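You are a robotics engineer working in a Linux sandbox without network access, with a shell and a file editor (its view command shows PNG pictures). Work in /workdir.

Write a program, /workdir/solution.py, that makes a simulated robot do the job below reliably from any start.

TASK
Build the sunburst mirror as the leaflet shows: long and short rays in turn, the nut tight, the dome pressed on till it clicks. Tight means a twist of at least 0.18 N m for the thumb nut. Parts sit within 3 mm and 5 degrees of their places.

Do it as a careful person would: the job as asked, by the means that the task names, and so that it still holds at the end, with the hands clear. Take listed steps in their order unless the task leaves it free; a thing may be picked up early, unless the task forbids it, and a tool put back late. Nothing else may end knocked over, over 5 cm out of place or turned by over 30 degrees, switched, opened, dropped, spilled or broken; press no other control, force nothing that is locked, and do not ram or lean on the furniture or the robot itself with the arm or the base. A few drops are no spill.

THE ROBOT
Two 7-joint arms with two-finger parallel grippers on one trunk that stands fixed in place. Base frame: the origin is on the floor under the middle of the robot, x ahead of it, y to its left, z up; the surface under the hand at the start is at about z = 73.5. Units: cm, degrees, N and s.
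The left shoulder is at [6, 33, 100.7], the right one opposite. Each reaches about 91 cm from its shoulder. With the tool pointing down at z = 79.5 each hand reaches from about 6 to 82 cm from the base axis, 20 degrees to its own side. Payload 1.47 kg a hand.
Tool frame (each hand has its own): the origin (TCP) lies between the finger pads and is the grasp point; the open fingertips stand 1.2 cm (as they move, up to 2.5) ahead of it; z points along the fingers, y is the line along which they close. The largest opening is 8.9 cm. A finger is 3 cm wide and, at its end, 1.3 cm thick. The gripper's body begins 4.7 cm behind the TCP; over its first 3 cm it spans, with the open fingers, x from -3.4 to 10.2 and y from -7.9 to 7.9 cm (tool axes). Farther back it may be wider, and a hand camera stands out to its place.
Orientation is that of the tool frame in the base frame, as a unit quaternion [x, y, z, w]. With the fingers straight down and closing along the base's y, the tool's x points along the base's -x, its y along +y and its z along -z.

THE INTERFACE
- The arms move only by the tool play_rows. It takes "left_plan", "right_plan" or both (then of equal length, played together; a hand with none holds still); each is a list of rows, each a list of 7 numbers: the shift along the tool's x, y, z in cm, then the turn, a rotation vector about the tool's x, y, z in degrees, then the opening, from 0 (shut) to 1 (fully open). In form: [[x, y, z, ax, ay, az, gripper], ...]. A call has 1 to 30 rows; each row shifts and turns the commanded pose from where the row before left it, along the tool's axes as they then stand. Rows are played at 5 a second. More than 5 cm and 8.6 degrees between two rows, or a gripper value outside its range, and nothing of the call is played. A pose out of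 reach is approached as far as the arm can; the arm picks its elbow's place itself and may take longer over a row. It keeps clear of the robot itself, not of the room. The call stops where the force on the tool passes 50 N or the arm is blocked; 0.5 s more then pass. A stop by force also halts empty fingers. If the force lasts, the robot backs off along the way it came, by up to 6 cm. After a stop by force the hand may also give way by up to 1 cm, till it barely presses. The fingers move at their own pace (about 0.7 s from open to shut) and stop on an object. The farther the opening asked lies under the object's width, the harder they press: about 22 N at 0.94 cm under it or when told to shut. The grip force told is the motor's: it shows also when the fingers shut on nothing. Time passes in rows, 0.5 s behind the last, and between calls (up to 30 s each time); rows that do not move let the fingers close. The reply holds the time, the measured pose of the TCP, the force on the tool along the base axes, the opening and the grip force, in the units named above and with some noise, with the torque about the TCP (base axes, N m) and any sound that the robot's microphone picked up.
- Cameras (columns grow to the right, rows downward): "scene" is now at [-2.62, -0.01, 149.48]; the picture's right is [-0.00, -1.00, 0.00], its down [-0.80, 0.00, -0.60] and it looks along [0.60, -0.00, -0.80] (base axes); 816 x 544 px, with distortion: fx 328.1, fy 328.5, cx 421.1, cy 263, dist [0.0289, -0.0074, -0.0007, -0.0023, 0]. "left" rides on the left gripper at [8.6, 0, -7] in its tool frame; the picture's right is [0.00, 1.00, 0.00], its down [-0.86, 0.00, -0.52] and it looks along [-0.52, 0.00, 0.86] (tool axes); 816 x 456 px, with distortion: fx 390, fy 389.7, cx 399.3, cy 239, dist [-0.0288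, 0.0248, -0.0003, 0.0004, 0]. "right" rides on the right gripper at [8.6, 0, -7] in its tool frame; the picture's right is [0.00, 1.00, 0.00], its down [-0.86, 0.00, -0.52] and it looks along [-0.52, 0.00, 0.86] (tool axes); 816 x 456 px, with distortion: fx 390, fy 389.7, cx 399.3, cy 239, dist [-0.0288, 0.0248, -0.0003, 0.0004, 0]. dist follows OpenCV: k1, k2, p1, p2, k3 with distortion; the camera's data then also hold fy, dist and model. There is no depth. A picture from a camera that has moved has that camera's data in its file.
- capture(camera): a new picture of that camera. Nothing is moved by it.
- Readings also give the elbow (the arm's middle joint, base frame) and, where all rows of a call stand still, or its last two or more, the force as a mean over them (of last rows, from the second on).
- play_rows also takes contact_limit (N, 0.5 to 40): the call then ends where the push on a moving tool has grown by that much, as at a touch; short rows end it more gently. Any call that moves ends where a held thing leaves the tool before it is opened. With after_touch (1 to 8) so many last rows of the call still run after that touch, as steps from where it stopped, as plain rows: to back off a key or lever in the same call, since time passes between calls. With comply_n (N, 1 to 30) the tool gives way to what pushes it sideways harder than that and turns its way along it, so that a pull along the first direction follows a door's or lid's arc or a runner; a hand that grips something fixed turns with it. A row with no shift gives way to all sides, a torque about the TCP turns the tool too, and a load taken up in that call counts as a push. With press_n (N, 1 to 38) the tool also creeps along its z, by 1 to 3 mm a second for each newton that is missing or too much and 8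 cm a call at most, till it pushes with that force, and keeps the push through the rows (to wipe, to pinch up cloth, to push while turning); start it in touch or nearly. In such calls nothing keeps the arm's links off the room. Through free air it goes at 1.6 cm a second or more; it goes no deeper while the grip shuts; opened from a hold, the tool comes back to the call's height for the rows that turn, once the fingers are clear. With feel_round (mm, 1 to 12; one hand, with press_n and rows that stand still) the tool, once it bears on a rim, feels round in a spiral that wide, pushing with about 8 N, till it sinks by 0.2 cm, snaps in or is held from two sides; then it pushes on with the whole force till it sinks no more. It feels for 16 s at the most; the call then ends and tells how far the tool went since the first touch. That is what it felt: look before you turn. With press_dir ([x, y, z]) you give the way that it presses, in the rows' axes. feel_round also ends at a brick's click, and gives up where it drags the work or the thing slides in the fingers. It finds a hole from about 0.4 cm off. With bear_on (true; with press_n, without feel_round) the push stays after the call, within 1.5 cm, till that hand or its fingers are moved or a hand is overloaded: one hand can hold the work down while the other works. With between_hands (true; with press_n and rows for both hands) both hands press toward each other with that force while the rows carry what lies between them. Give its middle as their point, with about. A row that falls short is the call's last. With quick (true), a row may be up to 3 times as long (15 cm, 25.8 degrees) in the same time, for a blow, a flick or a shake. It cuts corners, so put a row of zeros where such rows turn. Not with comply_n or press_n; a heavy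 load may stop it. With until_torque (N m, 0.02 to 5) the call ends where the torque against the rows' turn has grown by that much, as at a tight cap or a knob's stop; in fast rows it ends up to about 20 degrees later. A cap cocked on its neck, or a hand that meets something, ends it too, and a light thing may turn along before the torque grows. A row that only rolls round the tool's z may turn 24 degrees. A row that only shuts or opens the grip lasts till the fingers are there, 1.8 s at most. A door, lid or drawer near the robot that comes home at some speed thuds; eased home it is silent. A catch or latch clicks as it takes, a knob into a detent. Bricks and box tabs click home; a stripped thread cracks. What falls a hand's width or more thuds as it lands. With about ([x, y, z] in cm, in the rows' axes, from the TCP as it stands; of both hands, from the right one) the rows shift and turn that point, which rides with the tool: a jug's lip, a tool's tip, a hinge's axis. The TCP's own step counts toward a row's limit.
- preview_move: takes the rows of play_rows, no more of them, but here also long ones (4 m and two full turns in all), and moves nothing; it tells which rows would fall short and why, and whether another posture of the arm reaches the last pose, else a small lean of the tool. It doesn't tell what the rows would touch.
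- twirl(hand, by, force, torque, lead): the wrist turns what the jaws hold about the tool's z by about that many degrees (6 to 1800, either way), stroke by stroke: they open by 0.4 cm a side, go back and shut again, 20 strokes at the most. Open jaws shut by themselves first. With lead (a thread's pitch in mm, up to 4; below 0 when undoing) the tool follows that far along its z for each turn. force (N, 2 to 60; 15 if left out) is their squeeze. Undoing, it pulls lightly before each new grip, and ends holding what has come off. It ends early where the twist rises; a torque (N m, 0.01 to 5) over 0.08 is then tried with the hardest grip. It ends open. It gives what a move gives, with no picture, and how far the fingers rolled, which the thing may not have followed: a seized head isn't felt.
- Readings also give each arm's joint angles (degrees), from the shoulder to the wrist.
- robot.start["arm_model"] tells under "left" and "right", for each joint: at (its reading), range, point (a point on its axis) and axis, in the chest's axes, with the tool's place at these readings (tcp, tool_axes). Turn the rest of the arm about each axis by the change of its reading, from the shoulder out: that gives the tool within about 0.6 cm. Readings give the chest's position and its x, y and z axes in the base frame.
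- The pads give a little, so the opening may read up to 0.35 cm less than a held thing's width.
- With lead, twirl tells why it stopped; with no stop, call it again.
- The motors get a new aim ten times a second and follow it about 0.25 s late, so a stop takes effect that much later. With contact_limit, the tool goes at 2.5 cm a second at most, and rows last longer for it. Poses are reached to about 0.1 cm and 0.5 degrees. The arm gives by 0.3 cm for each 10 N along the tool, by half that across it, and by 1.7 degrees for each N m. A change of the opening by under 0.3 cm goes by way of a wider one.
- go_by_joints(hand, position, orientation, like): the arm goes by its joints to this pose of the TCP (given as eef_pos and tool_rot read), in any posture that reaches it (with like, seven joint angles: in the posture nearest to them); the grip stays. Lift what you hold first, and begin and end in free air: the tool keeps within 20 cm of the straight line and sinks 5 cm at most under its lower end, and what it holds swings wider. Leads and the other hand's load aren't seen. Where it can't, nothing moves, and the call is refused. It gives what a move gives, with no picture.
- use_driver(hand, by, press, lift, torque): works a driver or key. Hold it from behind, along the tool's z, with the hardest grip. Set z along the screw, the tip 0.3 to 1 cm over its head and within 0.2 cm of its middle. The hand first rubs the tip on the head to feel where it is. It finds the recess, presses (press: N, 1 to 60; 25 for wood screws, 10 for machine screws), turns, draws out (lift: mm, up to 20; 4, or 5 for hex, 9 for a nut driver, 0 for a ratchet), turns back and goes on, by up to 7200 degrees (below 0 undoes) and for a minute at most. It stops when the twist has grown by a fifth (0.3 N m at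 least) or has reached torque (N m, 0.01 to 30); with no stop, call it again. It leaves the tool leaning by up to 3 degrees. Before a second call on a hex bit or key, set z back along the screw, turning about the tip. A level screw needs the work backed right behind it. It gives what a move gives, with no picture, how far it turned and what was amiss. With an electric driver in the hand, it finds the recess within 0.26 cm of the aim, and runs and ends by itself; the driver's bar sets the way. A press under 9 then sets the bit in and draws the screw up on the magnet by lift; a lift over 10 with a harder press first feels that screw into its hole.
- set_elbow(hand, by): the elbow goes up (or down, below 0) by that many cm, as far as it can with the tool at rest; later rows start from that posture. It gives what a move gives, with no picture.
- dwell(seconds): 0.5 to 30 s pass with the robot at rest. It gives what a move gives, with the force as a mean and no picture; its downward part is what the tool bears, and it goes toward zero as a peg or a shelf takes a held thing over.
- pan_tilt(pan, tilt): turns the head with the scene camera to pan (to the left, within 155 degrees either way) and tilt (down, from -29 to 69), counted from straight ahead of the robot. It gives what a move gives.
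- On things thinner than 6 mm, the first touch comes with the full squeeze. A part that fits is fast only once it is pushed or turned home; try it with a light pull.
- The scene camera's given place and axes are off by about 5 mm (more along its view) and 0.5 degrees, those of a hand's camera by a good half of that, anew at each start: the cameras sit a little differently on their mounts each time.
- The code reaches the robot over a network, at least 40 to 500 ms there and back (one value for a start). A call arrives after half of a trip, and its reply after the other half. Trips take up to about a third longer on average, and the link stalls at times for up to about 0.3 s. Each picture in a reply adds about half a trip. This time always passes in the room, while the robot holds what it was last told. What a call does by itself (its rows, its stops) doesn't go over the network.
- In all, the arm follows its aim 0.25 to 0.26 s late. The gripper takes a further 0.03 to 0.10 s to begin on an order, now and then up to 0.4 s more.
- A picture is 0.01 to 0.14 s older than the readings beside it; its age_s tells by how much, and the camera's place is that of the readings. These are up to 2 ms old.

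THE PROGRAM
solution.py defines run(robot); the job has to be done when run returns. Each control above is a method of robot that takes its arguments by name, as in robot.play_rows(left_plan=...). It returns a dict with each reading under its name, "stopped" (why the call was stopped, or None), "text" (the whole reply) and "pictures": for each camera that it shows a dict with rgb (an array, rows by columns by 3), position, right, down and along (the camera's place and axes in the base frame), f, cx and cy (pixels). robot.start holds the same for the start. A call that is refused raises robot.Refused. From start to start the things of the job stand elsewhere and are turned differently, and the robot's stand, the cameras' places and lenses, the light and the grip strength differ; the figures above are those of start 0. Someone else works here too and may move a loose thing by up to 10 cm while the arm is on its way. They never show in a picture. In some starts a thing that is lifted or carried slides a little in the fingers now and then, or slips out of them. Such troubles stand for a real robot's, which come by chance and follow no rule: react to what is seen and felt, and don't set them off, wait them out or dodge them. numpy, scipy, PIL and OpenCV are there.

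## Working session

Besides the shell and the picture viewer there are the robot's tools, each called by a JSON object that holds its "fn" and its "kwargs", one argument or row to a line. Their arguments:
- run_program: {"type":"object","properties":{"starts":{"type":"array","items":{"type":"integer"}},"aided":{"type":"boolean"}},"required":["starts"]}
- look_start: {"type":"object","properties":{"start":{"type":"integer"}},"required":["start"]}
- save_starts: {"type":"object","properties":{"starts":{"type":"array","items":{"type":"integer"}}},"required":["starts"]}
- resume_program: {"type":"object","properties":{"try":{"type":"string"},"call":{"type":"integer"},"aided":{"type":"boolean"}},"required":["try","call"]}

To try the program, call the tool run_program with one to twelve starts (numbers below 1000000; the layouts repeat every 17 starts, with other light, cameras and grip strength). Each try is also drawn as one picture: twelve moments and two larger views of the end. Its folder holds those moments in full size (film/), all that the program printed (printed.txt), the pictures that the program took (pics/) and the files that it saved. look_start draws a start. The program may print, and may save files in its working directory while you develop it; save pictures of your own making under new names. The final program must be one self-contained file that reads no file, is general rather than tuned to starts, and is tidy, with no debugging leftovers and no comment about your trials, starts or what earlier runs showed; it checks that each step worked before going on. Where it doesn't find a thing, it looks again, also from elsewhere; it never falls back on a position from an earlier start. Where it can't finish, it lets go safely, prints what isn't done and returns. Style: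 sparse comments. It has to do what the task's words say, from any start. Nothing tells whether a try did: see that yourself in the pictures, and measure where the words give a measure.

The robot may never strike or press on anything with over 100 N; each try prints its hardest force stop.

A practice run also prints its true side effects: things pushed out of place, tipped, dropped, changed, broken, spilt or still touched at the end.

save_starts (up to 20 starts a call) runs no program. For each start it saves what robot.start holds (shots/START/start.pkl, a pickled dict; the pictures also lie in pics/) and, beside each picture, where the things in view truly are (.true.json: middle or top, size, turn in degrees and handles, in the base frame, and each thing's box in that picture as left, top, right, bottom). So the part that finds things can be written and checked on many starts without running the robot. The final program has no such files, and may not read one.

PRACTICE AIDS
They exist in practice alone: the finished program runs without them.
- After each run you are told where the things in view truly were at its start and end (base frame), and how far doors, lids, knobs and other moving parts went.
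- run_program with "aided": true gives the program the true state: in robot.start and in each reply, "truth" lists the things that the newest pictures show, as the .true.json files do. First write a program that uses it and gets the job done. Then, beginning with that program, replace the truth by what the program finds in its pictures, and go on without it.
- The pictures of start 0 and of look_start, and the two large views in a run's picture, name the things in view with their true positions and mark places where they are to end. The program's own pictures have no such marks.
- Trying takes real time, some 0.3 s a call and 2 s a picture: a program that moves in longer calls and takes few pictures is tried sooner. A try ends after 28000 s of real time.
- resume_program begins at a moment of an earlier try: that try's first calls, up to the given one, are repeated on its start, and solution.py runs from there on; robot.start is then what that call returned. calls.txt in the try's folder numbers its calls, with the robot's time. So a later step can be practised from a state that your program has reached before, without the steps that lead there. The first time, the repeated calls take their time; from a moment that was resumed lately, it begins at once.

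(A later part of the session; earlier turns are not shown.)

View /workdir/tmp/a.png

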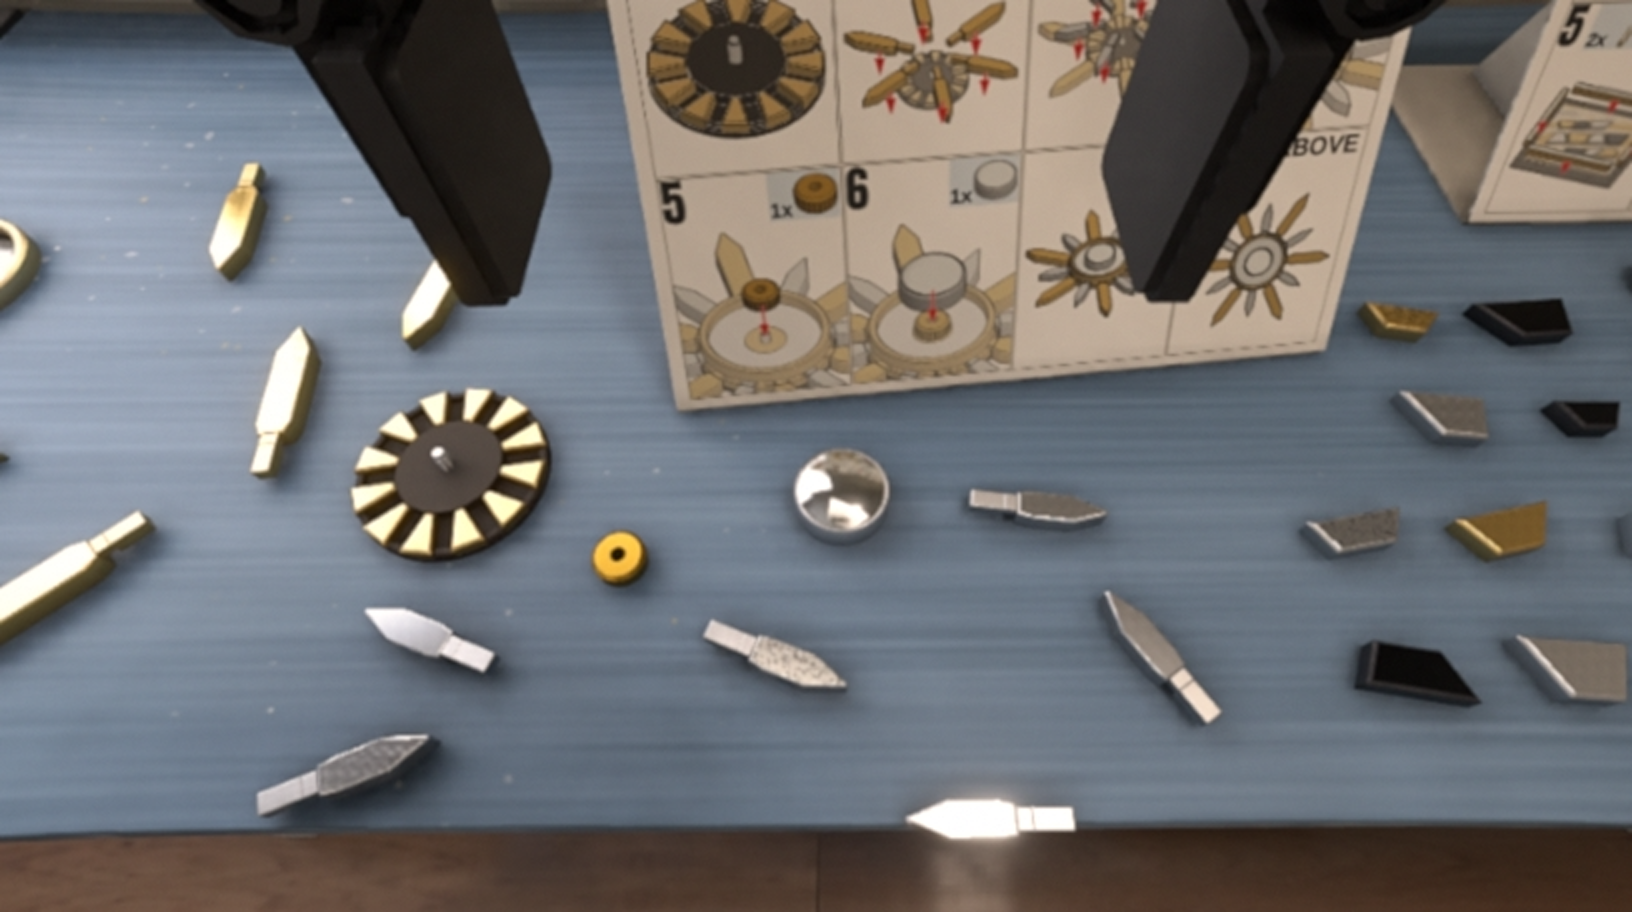

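View /workdir/tmp/m0.png

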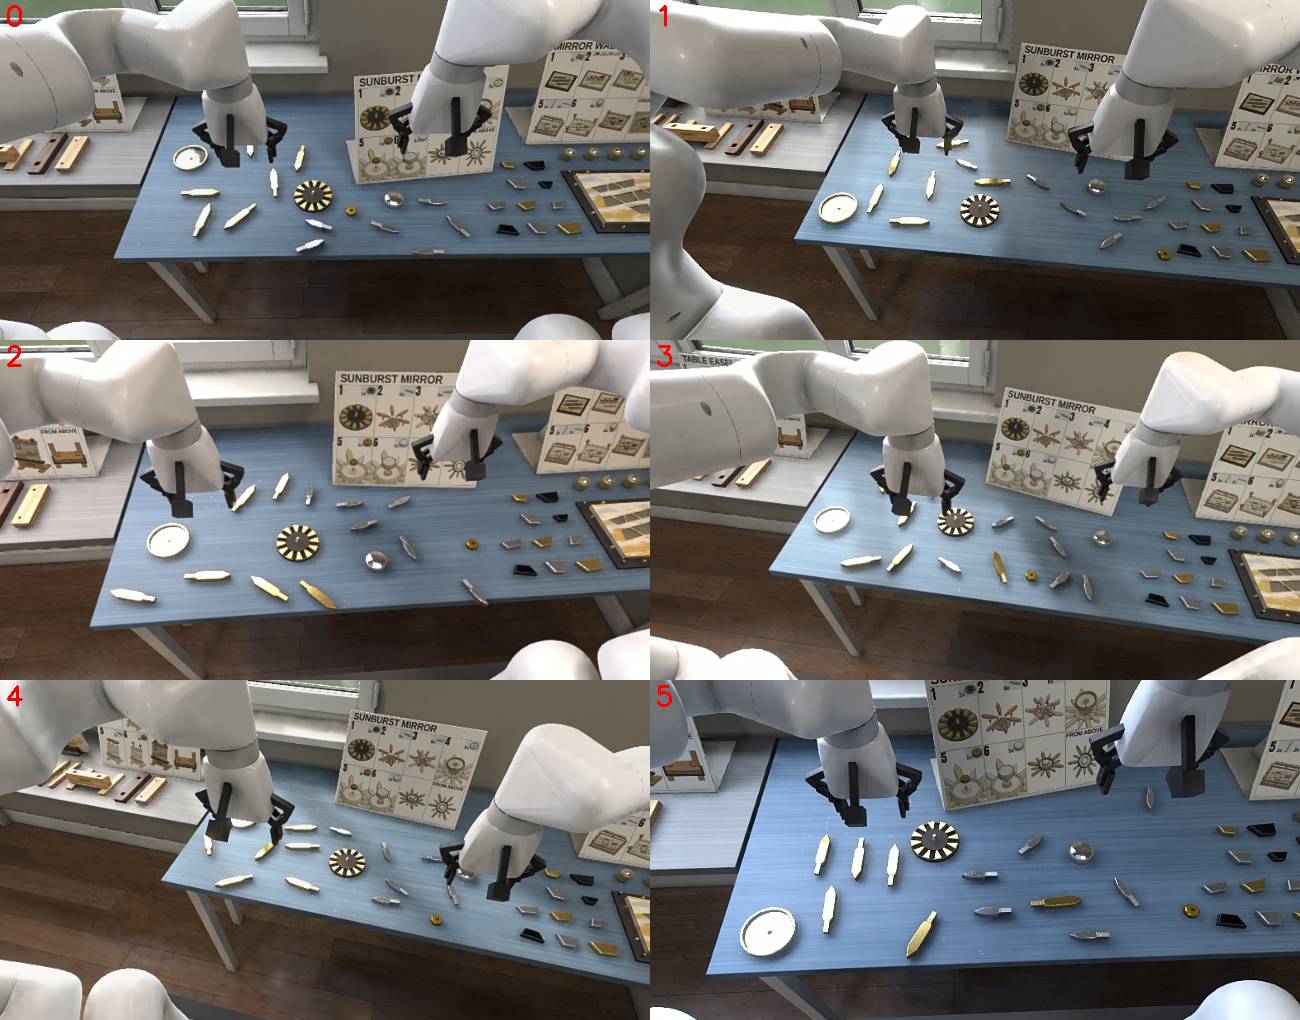

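View /workdir/tmp/m1.png

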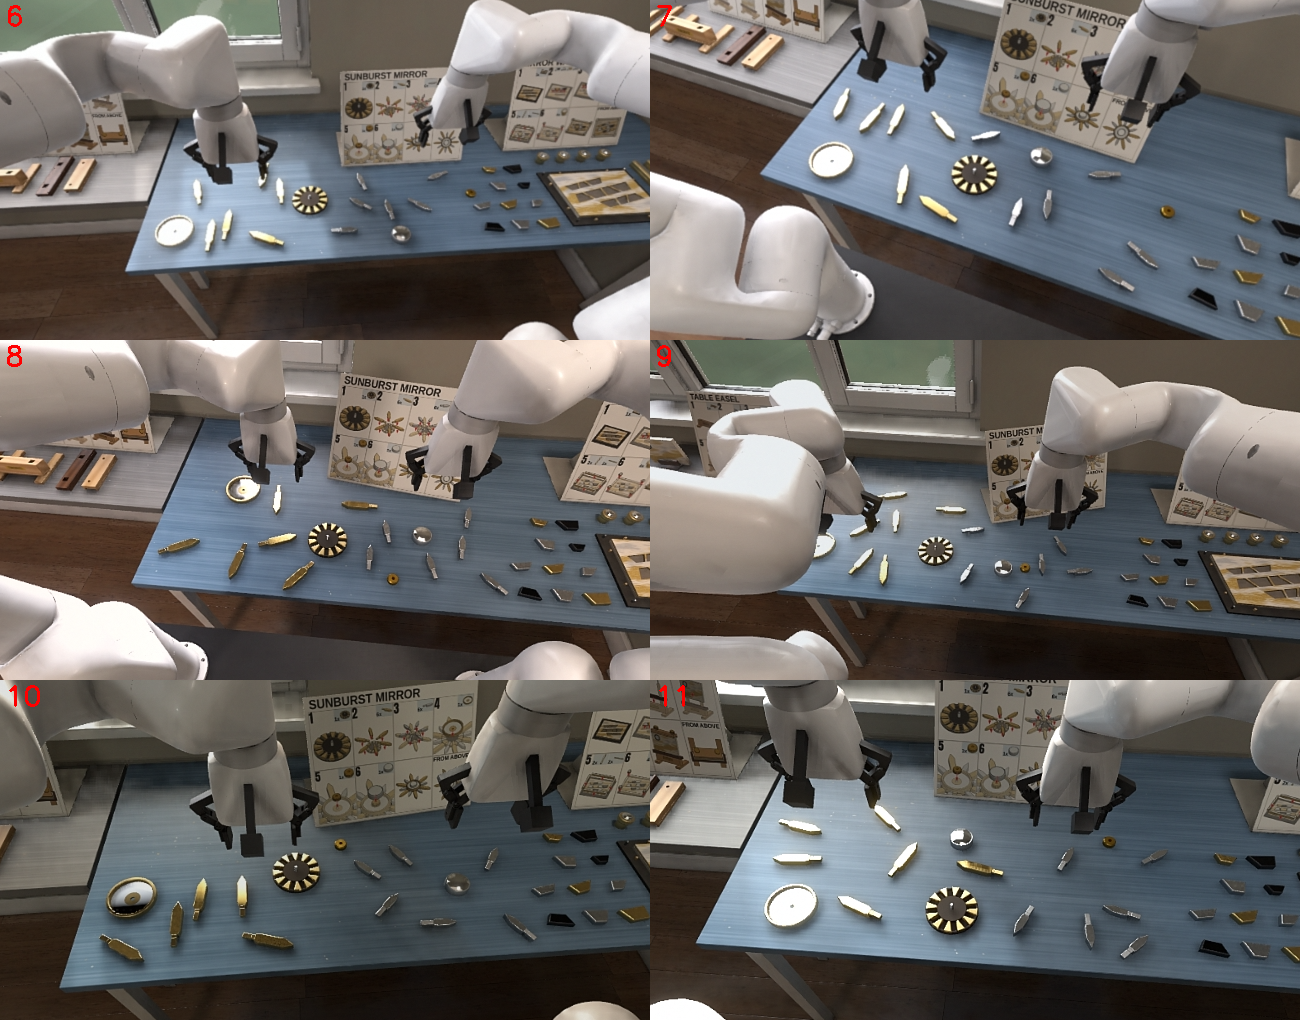

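View /workdir/tmp/m2.png

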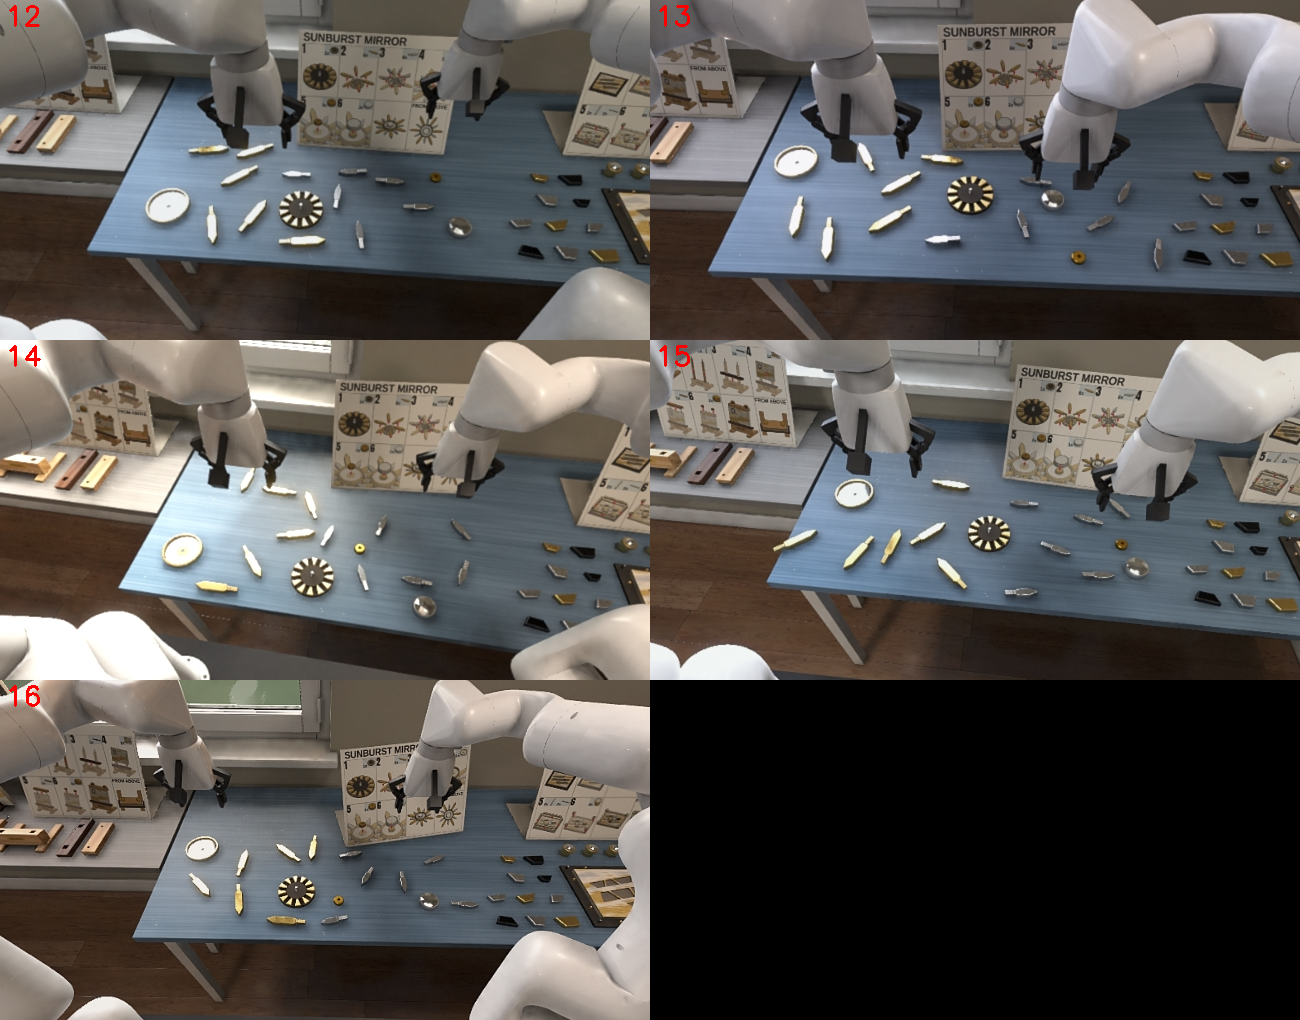

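```bash
cd /workdir; python3 -c "
import json,pickle
import numpy as np
for i in range(17):
    T={}
    for c in ('scene','left','right'):
        for t in json.load(open(f'shots/{i}/pics/000_{c}.true.json'))['things']:
            T[(t['name'],tuple(t['centre']))]=t
    s=pickle.load(open(f'shots/{i}/start.pkl','rb'))
    print('==',i,len(T),s['left_eef_pos'],s['right_eef_pos'],s['chest position'],s['head pan, tilt'],s['left_tool_rot'],s['right_tool_rot'])
    print('   ',s['left_joint angles'],s['right_joint angles'], {c:(p['f'],p['rgb'].shape) for c,p in s['pictures'].items()}, s['pictures']['scene']['position'])
    by={}
    for (n,c),t in T.items(): by.setdefault(n,[]).append(t)
    for n in sorted(by): print('   ',n,set(tuple(t['size']+t['foot_top_z']) for t in by[n]),[(t['centre'][0],t['centre'][1],int(t['yaw'])) for t in by[n]])
"
```

```text
== 0 16 [43.89, 14.69, 102.41] [41.63, -20.22, 106.9] [-0.01, -0.0, 100.7] [-0.1, 53.4] [0.0, 1.0, 0.0, 0.0] [0.0, 1.0, 0.0, 0.0]
    [40.1, -11.4, -13.1, 119.3, -2.7, 71.8, -151.9] [80.3, -31.7, -46.1, 118.8, -22.4, 84.8, -139.1] {'scene': (328.1, (544, 816, 3)), 'right': (390.0, (456, 816, 3)), 'left': (390.0, (456, 816, 3))} [-2.6200e+00 -1.0000e-02  1.4948e+02]
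    long gold ray {(10.9, 2.1, 1.4, 73.5, 74.9)} [(59.9, 13.8, 8), (47.8, 22.3, 136), (46.8, 32.3, -11), (56.2, 34.9, -89), (69.7, 6.4, 170), (76.0, 22.9, -171)]
    mirror dome {(5.5, 5.5, 2.3, 73.5, 75.8)} [(53.0, -20.8, 110)]
    round mirror bezel {(10.6, 10.6, 1.4, 73.5, 74.9)} [(70.4, 40.8, -119)]
    short silver ray {(7.7, 1.7, 1.4, 73.5, 74.9)} [(43.7, -17.4, -112), (43.8, -36.8, 32), (36.2, -27.4, 90), (44.8, 0.7, 69), (38.4, 2.8, -68), (52.1, -31.9, -98)]
    slotted mirror hub {(11.2, 11.2, 2.8, 73.5, 76.2)} [(55.0, 2.2, -81)]
    thumb nut {(3.0, 3.0, 1.2, 73.5, 74.7)} [(49.3, -8.6, 120)]
== 1 16 [53.54, 17.37, 98.19] [42.33, -18.76, 106.81] [0.01, 0.01, 100.7] [5.9, 51.5] [0.0, 1.0, 0.0, 0.0] [0.0, 1.0, 0.0, 0.001]
    [7.1, 5.4, 11.6, 108.1, -1.2, 66.6, -160.9] [82.2, -28.7, -47.6, 117.1, -20.9, 83.6, -139.2] {'scene': (334.5, (544, 816, 3)), 'right': (390.0, (456, 816, 3)), 'left': (390.0, (456, 816, 3))} [ -2.46   0.8  149.74]
    long gold ray {(10.9, 2.1, 1.4, 73.5, 74.9)} [(66.0, 1.9, 98), (49.0, 23.5, -85), (56.2, 35.1, -4), (81.8, 16.2, 109), (62.8, 20.1, -178), (70.6, 33.1, 178)]
    mirror dome {(5.5, 5.5, 2.3, 73.5, 75.8)} [(67.1, -29.1, 20)]
    round mirror bezel {(10.6, 10.6, 1.4, 73.5, 74.9)} [(51.6, 44.5, -166)]
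    short silver ray {(7.7, 1.7, 1.4, 73.5, 74.9)} [(58.1, -21.5, 58), (48.3, -30.4, 129), (62.6, -45.0, 127), (72.6, 10.6, 67), (56.5, -36.1, 98), (67.4, -11.9, -124)]
    slotted mirror hub {(11.2, 11.2, 2.8, 73.5, 76.2)} [(55.1, 4.8, -101)]
    thumb nut {(3.0, 3.0, 1.2, 73.5, 74.7)} [(45.7, -43.3, -23)]
== 2 16 [42.9, 17.39, 100.05] [48.6, -30.66, 99.04] [0.0, 0.01, 100.68] [-4.3, 55.2] [0.0, 1.0, 0.0, 0.0] [0.0, 1.0, 0.0, 0.0]
    [38.9, -14.9, -14.4, 126.4, -4.0, 68.1, -153.6] [78.8, -26.3, -65.9, 121.7, -25.2, 71.5, -156.2] {'scene': (351.9, (544, 816, 3)), 'right': (390.0, (456, 816, 3)), 'left': (390.0, (456, 816, 3))} [ -2.83  -0.56 149.25]
    long gold ray {(10.9, 2.1, 1.4, 73.5, 74.9)} [(34.4, -3.4, -134), (37.5, 39.7, 75), (41.6, 23.1, -91), (70.3, 4.9, -22), (66.3, 15.4, -32), (37.1, 8.2, 52)]
    mirror dome {(5.5, 5.5, 2.3, 73.5, 75.8)} [(42.7, -18.5, 147)]
    round mirror bezel {(10.6, 10.6, 1.4, 73.5, 74.9)} [(53.0, 34.2, -12)]
    short silver ray {(7.7, 1.7, 1.4, 73.5, 74.9)} [(66.3, -3.2, -14), (62.1, -14.4, -86), (32.5, -40.6, -152), (54.3, -17.1, 106), (46.2, -27.5, -162), (61.8, -28.5, -63)]
    slotted mirror hub {(11.2, 11.2, 2.8, 73.5, 76.2)} [(50.1, 0.9, 168)]
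    thumb nut {(3.0, 3.0, 1.2, 73.5, 74.7)} [(46.3, -44.5, -173)]
== 3 16 [42.76, 17.75, 103.8] [56.39, -24.19, 99.89] [-0.01, 0.01, 100.7] [9.1, 50.5] [0.0, 1.0, 0.0, 0.0] [0.0, 1.0, 0.0, 0.0]
    [39.3, -16.3, -14.7, 121.4, -4.2, 74.4, -153.6] [-59.6, 37.1, 89.2, 101.0, -37.7, 80.7, -143.5] {'scene': (339.4, (544, 816, 3)), 'right': (390.0, (456, 816, 3)), 'left': (390.0, (456, 816, 3))} [ -1.99   1.3  149.35]
    long gold ray {(10.9, 2.1, 1.4, 73.5, 74.9)} [(51.5, 1.1, 22), (79.6, 28.3, 34), (47.1, 39.0, 110), (66.9, 31.5, 167), (80.0, 43.8, -160), (50.2, 28.7, -23)]
    mirror dome {(5.5, 5.5, 2.3, 73.5, 75.8)} [(66.2, -27.7, -160)]
    round mirror bezel {(10.6, 10.6, 1.4, 73.5, 74.9)} [(60.8, 53.1, 143)]
    short silver ray {(7.7, 1.7, 1.4, 73.5, 74.9)} [(69.6, -11.5, -123), (49.7, 14.6, -117), (48.3, -22.3, -173), (49.7, -15.4, -42), (68.1, 1.8, 127), (60.9, -14.9, -147)]
    slotted mirror hub {(11.2, 11.2, 2.8, 73.5, 76.2)} [(66.3, 16.1, 87)]
    thumb nut {(3.0, 3.0, 1.2, 73.5, 74.7)} [(50.0, -7.7, 134)]
== 4 16 [38.56, 25.59, 108.02] [43.15, -16.69, 100.96] [0.01, 0.0, 100.69] [14.4, 52.0] [0.0, 1.0, 0.0, 0.0] [0.0, 1.0, 0.0, 0.0]
    [59.1, -35.4, -33.0, 123.9, -18.4, 87.1, -147.8] [82.7, -23.3, -51.1, 123.5, -18.8, 72.5, -140.1] {'scene': (332.4, (544, 816, 3)), 'right': (390.0, (456, 816, 3)), 'left': (390.0, (456, 816, 3))} [ -2.72   1.93 149.66]
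    long gold ray {(10.9, 2.1, 1.4, 73.5, 74.9)} [(76.8, 29.2, -74), (68.8, 26.4, 103), (64.9, 36.8, 159), (53.9, 22.1, 80), (62.7, 55.7, 30), (50.4, 41.6, 122)]
    mirror dome {(5.5, 5.5, 2.3, 73.5, 75.8)} [(69.9, -23.8, -173)]
    round mirror bezel {(10.6, 10.6, 1.4, 73.5, 74.9)} [(77.2, 49.9, -69)]
    short silver ray {(7.7, 1.7, 1.4, 73.5, 74.9)} [(78.4, 15.9, -99), (54.1, -2.0, 95), (72.9, 0.2, -158), (73.6, -14.5, -85), (59.6, -4.5, 58), (61.3, -20.0, 16)]
    slotted mirror hub {(11.2, 11.2, 2.8, 73.5, 76.2)} [(65.8, 11.2, -87)]
    thumb nut {(3.0, 3.0, 1.2, 73.5, 74.7)} [(51.4, -16.1, 22)]
== 5 16 [44.26, 13.53, 98.03] [38.48, -25.72, 108.15] [-0.02, 0.0, 100.7] [-2.1, 57.9] [0.0, 1.0, 0.0, 0.0] [0.0, 1.0, 0.0, 0.001]
    [39.9, -8.2, -12.3, 123.5, -1.9, 64.6, -151.4] [74.4, -43.1, -41.1, 123.1, -26.8, 91.8, -139.0] {'scene': (407.7, (544, 816, 3)), 'right': (390.0, (456, 816, 3)), 'left': (390.0, (456, 816, 3))} [ -3.11  -0.27 148.91]
    long gold ray {(10.9, 2.1, 1.4, 73.5, 74.9)} [(38.4, -20.4, -86), (32.1, 7.7, 150), (38.7, 26.7, 1), (49.2, 14.4, -3), (52.7, 30.2, -4), (51.2, 22.0, 178)]
    mirror dome {(5.5, 5.5, 2.3, 73.5, 75.8)} [(50.9, -27.7, -136)]
    round mirror bezel {(10.6, 10.6, 1.4, 73.5, 74.9)} [(34.1, 37.9, 124)]
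    short silver ray {(7.7, 1.7, 1.4, 73.5, 74.9)} [(45.8, -4.6, 88), (40.2, -35.3, 24), (30.6, -25.8, 88), (36.7, -6.8, 90), (53.6, -16.9, -49), (66.8, -47.7, 166)]
    slotted mirror hub {(11.2, 11.2, 2.8, 73.5, 76.2)} [(55.7, 5.2, 84)]
    thumb nut {(3.0, 3.0, 1.2, 73.5, 74.7)} [(35.3, -47.9, -118)]
== 6 16 [44.47, 12.79, 104.3] [55.05, -33.89, 101.9] [0.0, 0.01, 100.7] [-3.9, 50.4] [-0.001, 1.0, 0.0, 0.0] [0.0, 1.0, 0.0, 0.001]
    [40.8, -8.8, -12.1, 113.8, -1.9, 74.9, -150.6] [102.4, -32.8, -85.4, 103.7, -33.2, 80.9, -156.3] {'scene': (318.0, (544, 816, 3)), 'right': (390.0, (456, 816, 3)), 'left': (390.0, (456, 816, 3))} [ -2.33  -0.54 149.88]
    long gold ray {(10.9, 2.1, 1.4, 73.5, 74.9)} [(48.2, 11.4, 65), (53.9, 22.9, -3), (50.5, 27.2, 0), (73.6, 13.1, 170), (66.1, 7.6, 5), (67.5, 33.6, 15)]
    mirror dome {(5.5, 5.5, 2.3, 73.5, 75.8)} [(46.7, -27.1, -115)]
    round mirror bezel {(10.6, 10.6, 1.4, 73.5, 74.9)} [(52.8, 37.6, 120)]
    short silver ray {(7.7, 1.7, 1.4, 73.5, 74.9)} [(49.4, -11.3, -90), (58.9, -17.2, 53), (57.2, -35.5, -128), (68.3, -19.0, 11), (56.1, -25.7, 5), (69.3, -44.7, 110)]
    slotted mirror hub {(11.2, 11.2, 2.8, 73.5, 76.2)} [(61.9, -1.7, -83)]
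    thumb nut {(3.0, 3.0, 1.2, 73.5, 74.7)} [(61.1, -53.1, -75)]
== 7 16 [42.17, 32.47, 101.85] [45.93, -5.72, 104.01] [-0.01, 0.01, 100.71] [21.1, 59.9] [-0.001, 1.0, 0.0, 0.0] [0.0, 1.0, 0.0, 0.0]
    [62.8, -37.7, -48.3, 129.0, -27.7, 79.5, -153.4] [30.6, 0.8, 3.8, 104.0, -0.1, 75.2, -145.7] {'scene': (371.8, (544, 816, 3)), 'right': (390.0, (456, 816, 3)), 'left': (390.0, (456, 816, 3))} [ -3.8    2.47 148.67]
    long gold ray {(10.9, 2.1, 1.4, 73.5, 74.9)} [(52.8, 60.9, -169), (35.3, 34.1, 18), (32.1, 23.7, 74), (55.6, 32.3, -125), (53.2, 44.7, 7), (51.3, 50.9, 173)]
    mirror dome {(5.5, 5.5, 2.3, 73.5, 75.8)} [(55.1, 5.5, 111)]
    round mirror bezel {(10.6, 10.6, 1.4, 73.5, 74.9)} [(35.5, 53.6, 103)]
    short silver ray {(7.7, 1.7, 1.4, 73.5, 74.9)} [(56.4, 20.6, -53), (37.5, -22.0, -118), (30.1, -17.5, 74), (42.3, 0.3, -171), (37.9, 6.5, -2), (55.4, -10.3, 112)]
    slotted mirror hub {(11.2, 11.2, 2.8, 73.5, 76.2)} [(44.4, 19.3, 94)]
    thumb nut {(3.0, 3.0, 1.2, 73.5, 74.7)} [(50.6, -25.9, -155)]
== 8 16 [43.87, 14.75, 99.82] [41.92, -19.62, 101.98] [0.0, -0.0, 100.69] [6.1, 57.9] [0.0, 1.0, 0.0, 0.0] [-0.001, 1.0, 0.0, 0.0]
    [39.7, -10.8, -13.0, 123.0, -2.6, 67.5, -152.1] [80.4, -30.6, -49.1, 125.8, -23.3, 76.6, -138.7] {'scene': (314.0, (544, 816, 3)), 'right': (390.0, (456, 816, 3)), 'left': (390.0, (456, 816, 3))} [ -3.06   0.76 148.77]
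    long gold ray {(10.9, 2.1, 1.4, 73.5, 74.9)} [(42.3, 17.0, -67), (37.7, 43.8, -63), (34.8, 26.8, 170), (57.0, 19.6, -176), (31.9, 9.8, 140), (57.1, -5.6, 89)]
    mirror dome {(5.5, 5.5, 2.3, 73.5, 75.8)} [(47.7, -23.7, -14)]
    round mirror bezel {(10.6, 10.6, 1.4, 73.5, 74.9)} [(60.1, 31.0, 14)]
    short silver ray {(7.7, 1.7, 1.4, 73.5, 74.9)} [(39.2, -8.9, -3), (34.5, -41.2, 45), (44.9, -34.5, -10), (55.5, -37.6, -15), (48.2, -13.8, 9), (38.1, -25.5, 12)]
    slotted mirror hub {(11.2, 11.2, 2.8, 73.5, 76.2)} [(44.0, 3.0, -90)]
    thumb nut {(3.0, 3.0, 1.2, 73.5, 74.7)} [(33.4, -15.2, 115)]
== 9 16 [42.32, 32.57, 102.58] [45.4, -9.03, 105.04] [-0.02, -0.01, 100.7] [6.0, 49.3] [0.0, 1.0, 0.0, 0.0] [0.0, 1.0, 0.0, 0.0]
    [-57.7, -35.2, 45.9, 128.0, 24.9, 79.2, 157.5] [27.0, -3.7, 4.1, 107.3, 0.3, 76.3, -149.0] {'scene': (312.5, (544, 816, 3)), 'right': (390.0, (456, 816, 3)), 'left': (390.0, (456, 816, 3))} [ -2.25   0.84 150.03]
    long gold ray {(10.9, 2.1, 1.4, 73.5, 74.9)} [(50.6, 33.5, -168), (53.0, 41.2, -20), (66.9, 44.9, 136), (71.4, 35.4, 12), (84.3, 40.4, -72), (78.9, 17.3, -89)]
    mirror dome {(5.5, 5.5, 2.3, 73.5, 75.8)} [(54.7, -2.2, 8)]
    round mirror bezel {(10.6, 10.6, 1.4, 73.5, 74.9)} [(57.9, 57.3, 169)]
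    short silver ray {(7.7, 1.7, 1.4, 73.5, 74.9)} [(51.6, 8.6, 159), (45.0, -8.2, -27), (56.1, -25.1, -79), (57.6, -13.9, -179), (69.8, 8.4, -74), (65.8, -20.2, -157)]
    slotted mirror hub {(11.2, 11.2, 2.8, 73.5, 76.2)} [(59.8, 19.4, 8)]
    thumb nut {(3.0, 3.0, 1.2, 73.5, 74.7)} [(55.9, -8.9, -69)]
== 10 16 [38.78, 5.44, 105.1] [37.49, -27.15, 108.15] [0.01, 0.01, 100.69] [-4.4, 54.0] [0.0, 1.0, -0.001, 0.001] [0.0, 1.0, 0.0, 0.001]
    [36.1, -10.1, 3.6, 113.9, 0.7, 76.0, -140.5] [73.1, -46.3, -40.1, 124.6, -27.9, 93.5, -138.9] {'scene': (402.9, (544, 816, 3)), 'right': (390.0, (456, 816, 3)), 'left': (390.0, (456, 816, 3))} [ -2.7   -0.57 149.4 ]
    long gold ray {(10.9, 2.1, 1.4, 73.5, 74.9)} [(37.6, 7.7, -107), (49.1, 22.8, -5), (43.1, 27.2, 2), (76.4, 11.3, -89), (49.3, 13.4, 3), (38.3, 37.4, -122)]
    mirror dome {(5.5, 5.5, 2.3, 73.5, 75.8)} [(48.6, -35.4, -156)]
    round mirror bezel {(10.6, 10.6, 1.4, 73.5, 74.9)} [(50.8, 37.8, -29)]
    short silver ray {(7.7, 1.7, 1.4, 73.5, 74.9)} [(44.3, -18.6, -46), (36.7, -45.5, 33), (38.9, -28.7, -92), (58.1, -24.0, 32), (54.4, -15.5, 43), (55.3, -45.7, -36)]
    slotted mirror hub {(11.2, 11.2, 2.8, 73.5, 76.2)} [(55.2, 1.1, 76)]
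    thumb nut {(3.0, 3.0, 1.2, 73.5, 74.7)} [(62.9, -10.2, -23)]
== 11 16 [40.42, 22.52, 107.49] [44.91, -11.25, 101.06] [0.0, 0.02, 100.7] [4.4, 55.0] [0.0, 1.0, 0.0, 0.0] [0.0, 1.0, 0.0, 0.0]
    [36.5, -24.1, -15.6, 121.7, -6.4, 81.7, -156.8] [32.5, -6.0, -3.1, 116.4, -0.4, 69.6, -150.5] {'scene': (411.7, (544, 816, 3)), 'right': (390.0, (456, 816, 3)), 'left': (390.0, (456, 816, 3))} [ -2.81   0.57 149.27]
    long gold ray {(10.9, 2.1, 1.4, 73.5, 74.9)} [(52.9, 44.2, 95), (54.9, 20.2, -24), (53.6, 2.7, 77), (41.3, 27.3, 68), (67.4, 26.7, 45), (62.7, 46.7, -102)]
    mirror dome {(5.5, 5.5, 2.3, 73.5, 75.8)} [(61.9, 7.6, -82)]
    round mirror bezel {(10.6, 10.6, 1.4, 73.5, 74.9)} [(40.7, 41.6, 159)]
    short silver ray {(7.7, 1.7, 1.4, 73.5, 74.9)} [(44.6, -27.7, 73), (57.9, -16.9, -27), (39.5, -20.6, -177), (40.9, -7.2, 151), (60.2, -37.3, -56), (36.8, -29.4, -48)]
    slotted mirror hub {(11.2, 11.2, 2.8, 73.5, 76.2)} [(42.5, 7.8, -108)]
    thumb nut {(3.0, 3.0, 1.2, 73.5, 74.7)} [(64.1, -27.4, 122)]
== 12 16 [43.78, 15.0, 105.1] [61.33, -22.99, 98.49] [-0.01, 0.01, 100.69] [4.1, 53.2] [0.0, 1.0, 0.0, 0.0] [0.0, 1.0, 0.0, 0.0]
    [40.3, -12.2, -13.3, 115.6, -2.9, 76.2, -152.0] [-30.4, 24.5, 50.2, 91.4, -19.4, 73.3, -157.1] {'scene': (367.8, (544, 816, 3)), 'right': (390.0, (456, 816, 3)), 'left': (390.0, (456, 816, 3))} [ -2.62   0.55 149.5 ]
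    long gold ray {(10.9, 2.1, 1.4, 73.5, 74.9)} [(47.9, 21.1, -26), (41.5, 8.2, -83), (44.5, 30.5, -164), (70.0, 24.7, 119), (60.5, 27.2, 129), (69.3, 37.7, -79)]
    mirror dome {(5.5, 5.5, 2.3, 73.5, 75.8)} [(48.1, -29.4, -67)]
    round mirror bezel {(10.6, 10.6, 1.4, 73.5, 74.9)} [(49.5, 43.0, 23)]
    short silver ray {(7.7, 1.7, 1.4, 73.5, 74.9)} [(55.4, 0.6, -5), (44.3, -5.3, 7), (64.2, -3.1, 98), (53.6, -20.1, -87), (62.0, 12.0, 93), (61.6, -13.2, -93)]
    slotted mirror hub {(11.2, 11.2, 2.8, 73.5, 76.2)} [(50.9, 9.5, -88)]
    thumb nut {(3.0, 3.0, 1.2, 73.5, 74.7)} [(64.1, -25.5, -129)]
== 13 16 [42.45, 18.41, 104.92] [44.32, -13.28, 98.47] [0.0, -0.0, 100.7] [2.6, 52.6] [0.0, 1.0, 0.0, 0.0] [0.0, 1.0, 0.0, 0.0]
    [39.1, -17.5, -14.9, 120.6, -4.5, 76.4, -154.1] [52.1, -8.7, -23.6, 122.6, -3.8, 65.4, -149.7] {'scene': (404.2, (544, 816, 3)), 'right': (390.0, (456, 816, 3)), 'left': (390.0, (456, 816, 3))} [ -2.54   0.34 149.59]
    long gold ray {(10.9, 2.1, 1.4, 73.5, 74.9)} [(49.9, 21.8, 129), (44.3, 34.5, -170), (50.0, 43.1, -173), (60.8, 20.9, 129), (69.1, 31.2, 29), (69.0, 11.5, -96)]
    mirror dome {(5.5, 5.5, 2.3, 73.5, 75.8)} [(56.8, -15.6, -92)]
    round mirror bezel {(10.6, 10.6, 1.4, 73.5, 74.9)} [(67.1, 48.6, -71)]
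    short silver ray {(7.7, 1.7, 1.4, 73.5, 74.9)} [(50.8, -26.1, -57), (44.9, 9.4, 97), (43.0, -36.8, 166), (59.7, -32.8, 150), (62.5, -11.9, 81), (49.9, -8.3, 12)]
    slotted mirror hub {(11.2, 11.2, 2.8, 73.5, 76.2)} [(58.1, 3.8, 127)]
    thumb nut {(3.0, 3.0, 1.2, 73.5, 74.7)} [(41.7, -20.0, -3)]
== 14 16 [40.25, 22.85, 104.49] [51.35, -18.31, 97.22] [-0.01, 0.0, 100.71] [9.2, 56.0] [0.0, 1.0, 0.0, 0.0] [0.0, 1.0, 0.0, 0.0]
    [36.7, -24.9, -16.5, 127.2, -7.1, 76.9, -156.7] [-63.6, 26.5, 92.4, 113.3, -28.3, 70.3, -140.6] {'scene': (329.8, (544, 816, 3)), 'right': (390.0, (456, 816, 3)), 'left': (390.0, (456, 816, 3))} [ -3.     1.17 149.14]
    long gold ray {(10.9, 2.1, 1.4, 73.5, 74.9)} [(38.5, 26.5, -140), (60.2, 14.5, 25), (29.7, 33.2, 91), (49.0, 16.7, -73), (67.6, 36.0, 174), (64.3, 25.2, 87)]
    mirror dome {(5.5, 5.5, 2.3, 73.5, 75.8)} [(32.5, -18.6, -4)]
    round mirror bezel {(10.6, 10.6, 1.4, 73.5, 74.9)} [(39.0, 46.0, 91)]
    short silver ray {(7.7, 1.7, 1.4, 73.5, 74.9)} [(38.4, -3.1, 20), (39.5, -16.8, 85), (55.9, -6.9, -15), (49.9, 7.8, -16), (58.0, -29.1, 36), (43.8, -28.8, 160)]
    slotted mirror hub {(11.2, 11.2, 2.8, 73.5, 76.2)} [(36.7, 9.8, -12)]
    thumb nut {(3.0, 3.0, 1.2, 73.5, 74.7)} [(47.2, -1.5, -59)]
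== 15 16 [41.96, 19.5, 108.17] [45.51, -23.62, 100.04] [-0.0, -0.02, 100.7] [6.2, 53.7] [-0.001, 1.0, 0.0, 0.0] [0.0, 1.0, 0.0, 0.0]
    [63.8, -23.2, -34.6, 116.3, -13.0, 83.3, -147.0] [89.0, -34.9, -62.0, 123.6, -31.2, 76.7, -140.1] {'scene': (367.4, (544, 816, 3)), 'right': (390.0, (456, 816, 3)), 'left': (390.0, (456, 816, 3))} [ -2.69   0.82 149.44]
    long gold ray {(10.9, 2.1, 1.4, 73.5, 74.9)} [(53.9, 17.4, -45), (48.9, 25.9, -10), (47.9, 50.1, -48), (72.2, 14.1, -95), (46.1, 33.5, 156), (42.6, 9.9, 46)]
    mirror dome {(5.5, 5.5, 2.3, 73.5, 75.8)} [(49.1, -34.7, 150)]
    round mirror bezel {(10.6, 10.6, 1.4, 73.5, 74.9)} [(65.8, 40.5, -43)]
    short silver ray {(7.7, 1.7, 1.4, 73.5, 74.9)} [(39.2, -7.0, -82), (68.5, -33.0, 37), (52.7, -15.4, -109), (63.4, -24.3, 75), (67.2, -7.1, 91), (46.0, -25.4, -87)]
    slotted mirror hub {(11.2, 11.2, 2.8, 73.5, 76.2)} [(56.0, 1.8, 166)]
    thumb nut {(3.0, 3.0, 1.2, 73.5, 74.7)} [(56.2, -32.3, -167)]
== 16 16 [58.99, 31.17, 101.73] [62.08, -22.77, 98.19] [-0.01, -0.0, 100.71] [1.2, 52.6] [-0.001, 1.0, 0.0, 0.001] [0.0, 1.0, 0.0, 0.0]
    [118.9, -34.1, -97.3, 94.3, -34.1, 82.3, -154.6] [-29.1, 26.5, 49.8, 89.4, -20.8, 73.8, -156.4] {'scene': (311.3, (544, 816, 3)), 'right': (390.0, (456, 816, 3)), 'left': (390.0, (456, 816, 3))} [ -2.54   0.16 149.59]
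    long gold ray {(10.9, 2.1, 1.4, 73.5, 74.9)} [(48.4, 26.1, -168), (62.6, 27.6, -5), (41.4, 11.7, 86), (67.2, 13.4, 49), (69.7, 5.2, 174), (53.5, 38.9, -135)]
    mirror dome {(5.5, 5.5, 2.3, 73.5, 75.8)} [(48.8, -29.4, -66)]
    round mirror bezel {(10.6, 10.6, 1.4, 73.5, 74.9)} [(68.7, 42.1, -5)]
    short silver ray {(7.7, 1.7, 1.4, 73.5, 74.9)} [(57.8, -12.1, 150), (66.9, -7.4, -75), (41.9, -1.8, 105), (48.0, -39.6, -94), (65.1, -34.3, -65), (55.9, -23.0, -179)]
    slotted mirror hub {(11.2, 11.2, 2.8, 73.5, 76.2)} [(51.9, 9.5, -6)]
    thumb nut {(3.0, 3.0, 1.2, 73.5, 74.7)} [(48.8, -3.2, -141)]
```

```bash
mkdir -p /workdir/dev; cd /workdir; cat > dev/lib0.py <<'EOF'
import numpy as np, cv2, pickle
from scipy.spatial.transform import Rotation as Rot

def down(yaw, pitch=0.0, roll=0.0):
    """tool down; yaw = heading the camera looks toward; pitch>0 swings fingers toward the heading"""
    R0 = np.diag([-1., 1., -1.])
    return Rot.from_euler('z', yaw, degrees=True).as_matrix() @ Rot.from_euler('y', -pitch, degrees=True).as_matrix() @ Rot.from_euler('x', roll, degrees=True).as_matrix() @ R0

class Bot:
    def __init__(s, robot):
        s.r = robot; s.last = robot.start; s.grip = {h: min(1, robot.start[h+'_opening']/8.9) for h in ('left','right')}
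        s.log = []
    def pose(s, h):
        return np.array(s.last[h+'_eef_pos'], float), Rot.from_quat(s.last[h+'_tool_rot']).as_matrix()
    def rows(s, h, p, R, step=4.0, turn=8.0, grip=None):
        p0, R0 = s.pose(h)
        g = s.grip[h] if grip is None else grip
        rv = Rot.from_matrix(R0.T @ R).as_rotvec(degrees=True)
        n = int(max(1, np.ceil(np.linalg.norm(p-p0)/step), np.ceil(np.linalg.norm(rv)/turn)))
        out = []; Rk = R0
        for k in range(n):
            out.append([*(Rk.T @ (p-p0)/n), *(rv/n), g]); Rk = Rk @ Rot.from_rotvec(rv/n, degrees=True).as_matrix()
        return [[float(v) for v in r] for r in out]
    def move(s, h, p, R=None, step=4.0, turn=8.0, grip=None, **kw):
        p = np.array(p, float)
        if R is None: R = s.pose(h)[1]
        rows = s.rows(h, p, R, step, turn, grip)
        if grip is not None: s.grip[h] = grip
        for i in range(0, len(rows), 30):
            s.last = s.r.play_rows(**{h+'_plan': rows[i:i+30]}, **kw)
            if s.last['stopped']: break
        p1, R1 = s.pose(h)
        print('move', h, np.round(p,2), 'err', np.round(p1-p,2), np.round(Rot.from_matrix(R1 @ R.T).as_rotvec(degrees=True),2), 'F', s.last[h+'_ft_force'], 'op', s.last[h+'_opening'], 'j', s.last[h+'_joint angles'], 'stop', s.last['stopped'], 't', s.last['clock'], list(s.last.get('pictures',{})))
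        return s.last
    def snap(s, cam, tag=''):
        r = s.r.capture(camera=cam); s.last = r
        s.log.append((tag, cam, r))
        return r['pictures'][cam]
    def save(s):
        pickle.dump(s.log, open('log.pkl','wb'))
    def look(s, h, target, yaw, pitch, dist, tag=''):
        R = down(yaw, pitch)
        along = R @ np.array([-0.517, 0, 0.856])
        up = R @ np.array([0.856, 0, 0.517])
        d = along*np.cos(0.15)+up*np.sin(0.15)
        c = np.array(target) - dist*d
        p = c - R @ np.array([8.6, 0, -7])
        s.move(h, p, R)
        return s.snap(h, tag)
EOF
cat > dev/e1.py <<'EOF'
def run(robot):
    b = Bot(robot)
    print(robot.start['truth'])
    b.move('right', [35,-45,105], down(0))
    print(b.last['text'])
    b.move('left', [35,45,105], down(0))
    b.snap('scene','clear'); print(b.last['text']); print(b.last.keys())
    b.move('right', [45,-24,100], down(0,30)); b.snap('right','leaf')
    b.move('right', [52,-16,100], down(0,25)); b.snap('right','leaf')
    b.move('right', [52,-32,100], down(0,25)); b.snap('right','leaf')
    b.move('right', [45,-24,95], down(0,0))
    b.look('right', [53,-20.8,75], 0, 0, 15, 'dome')
    b.look('right', [49.3,-8.6,74.5], 0, 0, 13, 'nut')
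    b.look('right', [43.7,-17.4,74.5], 0, 0, 14, 'short')
    b.look('right', [43.7,-17.4,74.5], -22, 35, 16, 'short side')
    b.look('right', [51,-14,74.5], 0, 35, 19, 'dome nut side')
    b.move('right', [35,-45,100], down(0))
    b.move('left', [50,5,95], down(0))
    b.look('left', [55,2.2,75], 0, 0, 16, 'hub')
    b.look('left', [55,2.2,75], 0, -20, 17, 'hub')
    b.look('left', [55,2.2,75], 0, 30, 20, 'hub side')
    b.move('left', [50,25,90], down(0))
    b.look('left', [56.2,34.9,74.5], 0, 0, 14, 'long')
    b.look('left', [56.2,34.9,74.5], 0, 35, 16, 'long side')
    b.look('left', [70.4,40.8,74.5], 0, 0, 16, 'bezel')
    b.look('left', [70.4,40.8,74.5], 0, 30, 19, 'bezel side')
    b.move('left', [50,35,95], down(0))
    b.save()
EOF
cat dev/lib0.py dev/e1.py > solution.py
```

```text
(no output)
```

{"fn": "run_program", "kwargs": {
  "starts": [0],
  "aided": true
}}

```text
start 0: the program crashed; ended at 6 s after 3 calls; force stops 0; side effects: none; picture: runs/002_start0/film.png
truly, at the start (base frame, cm): slotted mirror hub middle [55.0, 2.2, 74.9], turned -81.0 degrees; long gold ray middle [59.9, 13.8, 74.2], turned 8.0 degrees; short silver ray middle [43.7, -17.4, 74.2], turned -112.0 degrees; long gold ray middle [47.8, 22.3, 74.2], turned 136.0 degrees; short silver ray middle [43.8, -36.8, 74.2], turned 32.0 degrees; long gold ray middle [46.8, 32.3, 74.2], turned -11.0 degrees; short silver ray middle [36.2, -27.4, 74.2], turned 90.0 degrees; long gold ray middle [56.2, 34.9, 74.2], turned -89.0 degrees; short silver ray middle [44.8, 0.7, 74.2], turned 69.0 degrees; long gold ray middle [69.7, 6.4, 74.2], turned 170.0 degrees; short silver ray middle [38.4, 2.8, 74.2], turned -68.0 degrees; long gold ray middle [76.0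, 22.9, 74.2], turned -171.0 degrees; short silver ray middle [52.1, -31.9, 74.2], turned -98.0 degrees; round mirror bezel middle [70.4, 40.8, 74.2], turned -119.0 degrees; thumb nut middle [49.3, -8.6, 74.1], turned 120.0 degrees; mirror dome middle [53.0, -20.8, 74.6], turned 110.0 degrees
truly, at the end (base frame, cm): slotted mirror hub middle [55.0, 2.2, 74.9], turned -81.0 degrees; long gold ray middle [59.9, 13.8, 74.2], turned 8.0 degrees; short silver ray middle [43.7, -17.4, 74.2], turned -112.0 degrees; long gold ray middle [47.8, 22.3, 74.2], turned 136.0 degrees; short silver ray middle [43.8, -36.8, 74.2], turned 32.0 degrees; long gold ray middle [46.8, 32.3, 74.2], turned -11.0 degrees; short silver ray middle [36.2, -27.4, 74.2], turned 90.0 degrees; long gold ray middle [56.2, 34.9, 74.2], turned -89.0 degrees; short silver ray middle [44.8, 0.7, 74.2], turned 69.0 degrees; long gold ray middle [69.7, 6.4, 74.2], turned 170.0 degrees; short silver ray middle [38.4, 2.8, 74.2], turned -68.0 degrees; long gold ray middle [76.0, 22.9, 74.2], turned -171.0 degrees; short silver ray middle [52.1, -31.9, 74.2], turned -98.0 degrees; round mirror bezel middle [70.4, 40.8, 74.2], turned -119.0 degrees; thumb nut middle [49.3, -8.6, 74.1], turned 120.0 degrees; mirror dome middle [53.0, -20.8, 74.6], turned 110.0 degrees
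ame': 'short silver ray', 'centre': [52.1, -31.9, 74.2], 'size': [7.7, 1.7, 1.4], 'yaw': -98.0, 'tilt': 0, 'foot_top_z': [73.5, 74.9]}, {'name': 'round mirror bezel', 'centre': [70.4, 40.8, 74.2], 'size': [10.6, 10.6, 1.4], 'yaw': -119.0, 'tilt': 0, 'foot_top_z': [73.5, 74.9]}, {'name': 'thumb nut', 'centre': [49.3, -8.6, 74.1], 'size': [3.0, 3.0, 1.2], 'yaw': 120.0, 'tilt': 0, 'foot_top_z': [73.5, 74.7]}, {'name': 'mirror dome', 'centre': [53.0, -20.8, 74.6], 'size': [5.5, 5.5, 2.3], 'yaw': 110.0, 'tilt': 0, 'foot_top_z': [73.5, 75.8]}]
move right [ 35. -45. 105.] err [ 0.06  0.16 -0.07] [0. 0. 0.] F [0.4, -0.2, -0.1] op 8.92 j [56.3, -61.7, -46.0, 129.2, -40.1, 100.1, -158.3] stop None t 2.9 []
clock: 2.9
left_eef_pos: [43.89, 14.67, 102.42]
left_tool_rot: [0.0, 1.0, 0.0, 0.0]
left_ft_force: [-0.9, 0.7, 0.0]
left_torque: [0.02, 0.02, 0.04]
left_opening: 8.9
left_finger_force: 0.0
left_joint angles: [40.1, -11.4, -13.0, 119.3, -2.7, 71.8, -151.9]
left_elbow: [6.15, 34.32, 130.26]
right_eef_pos: [35.06, -44.84, 104.93]
right_tool_rot: [0.0, 1.0, 0.0, 0.0]
right_ft_force: [0.4, -0.2, -0.1]
right_torque: [0.03, -0.01, 0.0]
right_opening: 8.92
right_finger_force: 0.0
right_joint angles: [56.3, -61.7, -46.0, 129.2, -40.1, 100.1, -158.3]
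right_elbow: [-4.13, -55.19, 117.85]
right joints allow a turn about the tool's z of: [360.0, -60.0]
chest position: [-0.01, -0.0, 100.7]
chest axes: [[1.0, 0.0, 0.0], [0.0, 1.0, 0.0], [0.0, 0.0, 1.0]]
head pan, tilt: [-0.1, 53.4]
move left [ 35.  45. 105.] err [-0.12  0.02 -0.02] [-0.34 -0.11  0.  ] F [-0.6, -0.2, -0.3] op 8.9 j [41.8, -51.1, -42.2, 130.7, -31.3, 91.5, -168.9] stop None t 5.2 []
taken
dict_keys(['stopped', 'text', 'taken', 'truth', 'pictures'])
Traceback (most recent call last):
  File "solution.py", line 57, in run
    b.move('right', [45,-24,100], down(0,30)); b.snap('right','leaf')
    ~~~~~~^^^^^^^^^^^^^^^^^^^^^^^^^^^^^^^^^^^
  File "solution.py", line 27, in move
    rows = s.rows(h, p, R, step, turn, grip)
  File "solution.py", line 16, in rows
    p0, R0 = s.pose(h)
             ~~~~~~^^^
  File "solution.py", line 14, in pose
    return np.array(s.last[h+'_eef_pos'], float), Rot.from_quat(s.last[h+'_tool_rot']).as_matrix()
                    ~~~~~~^^^^^^^^^^^^^^
KeyError: 'right_eef_pos'
```

```bash
cd /workdir; sed -i 's/r = s.r.capture(camera=cam); s.last = r/r = s.r.capture(camera=cam); r = {**s.last, **r}/' dev/lib0.py; sed -i "/robot.start\['truth'\]/d; s/; print(b.last\['text'\]); print(b.last.keys())//; /print(b.last\['text'\])/d" dev/e1.py; cat dev/lib0.py dev/e1.py > solution.py
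```

```text
(no output)
```

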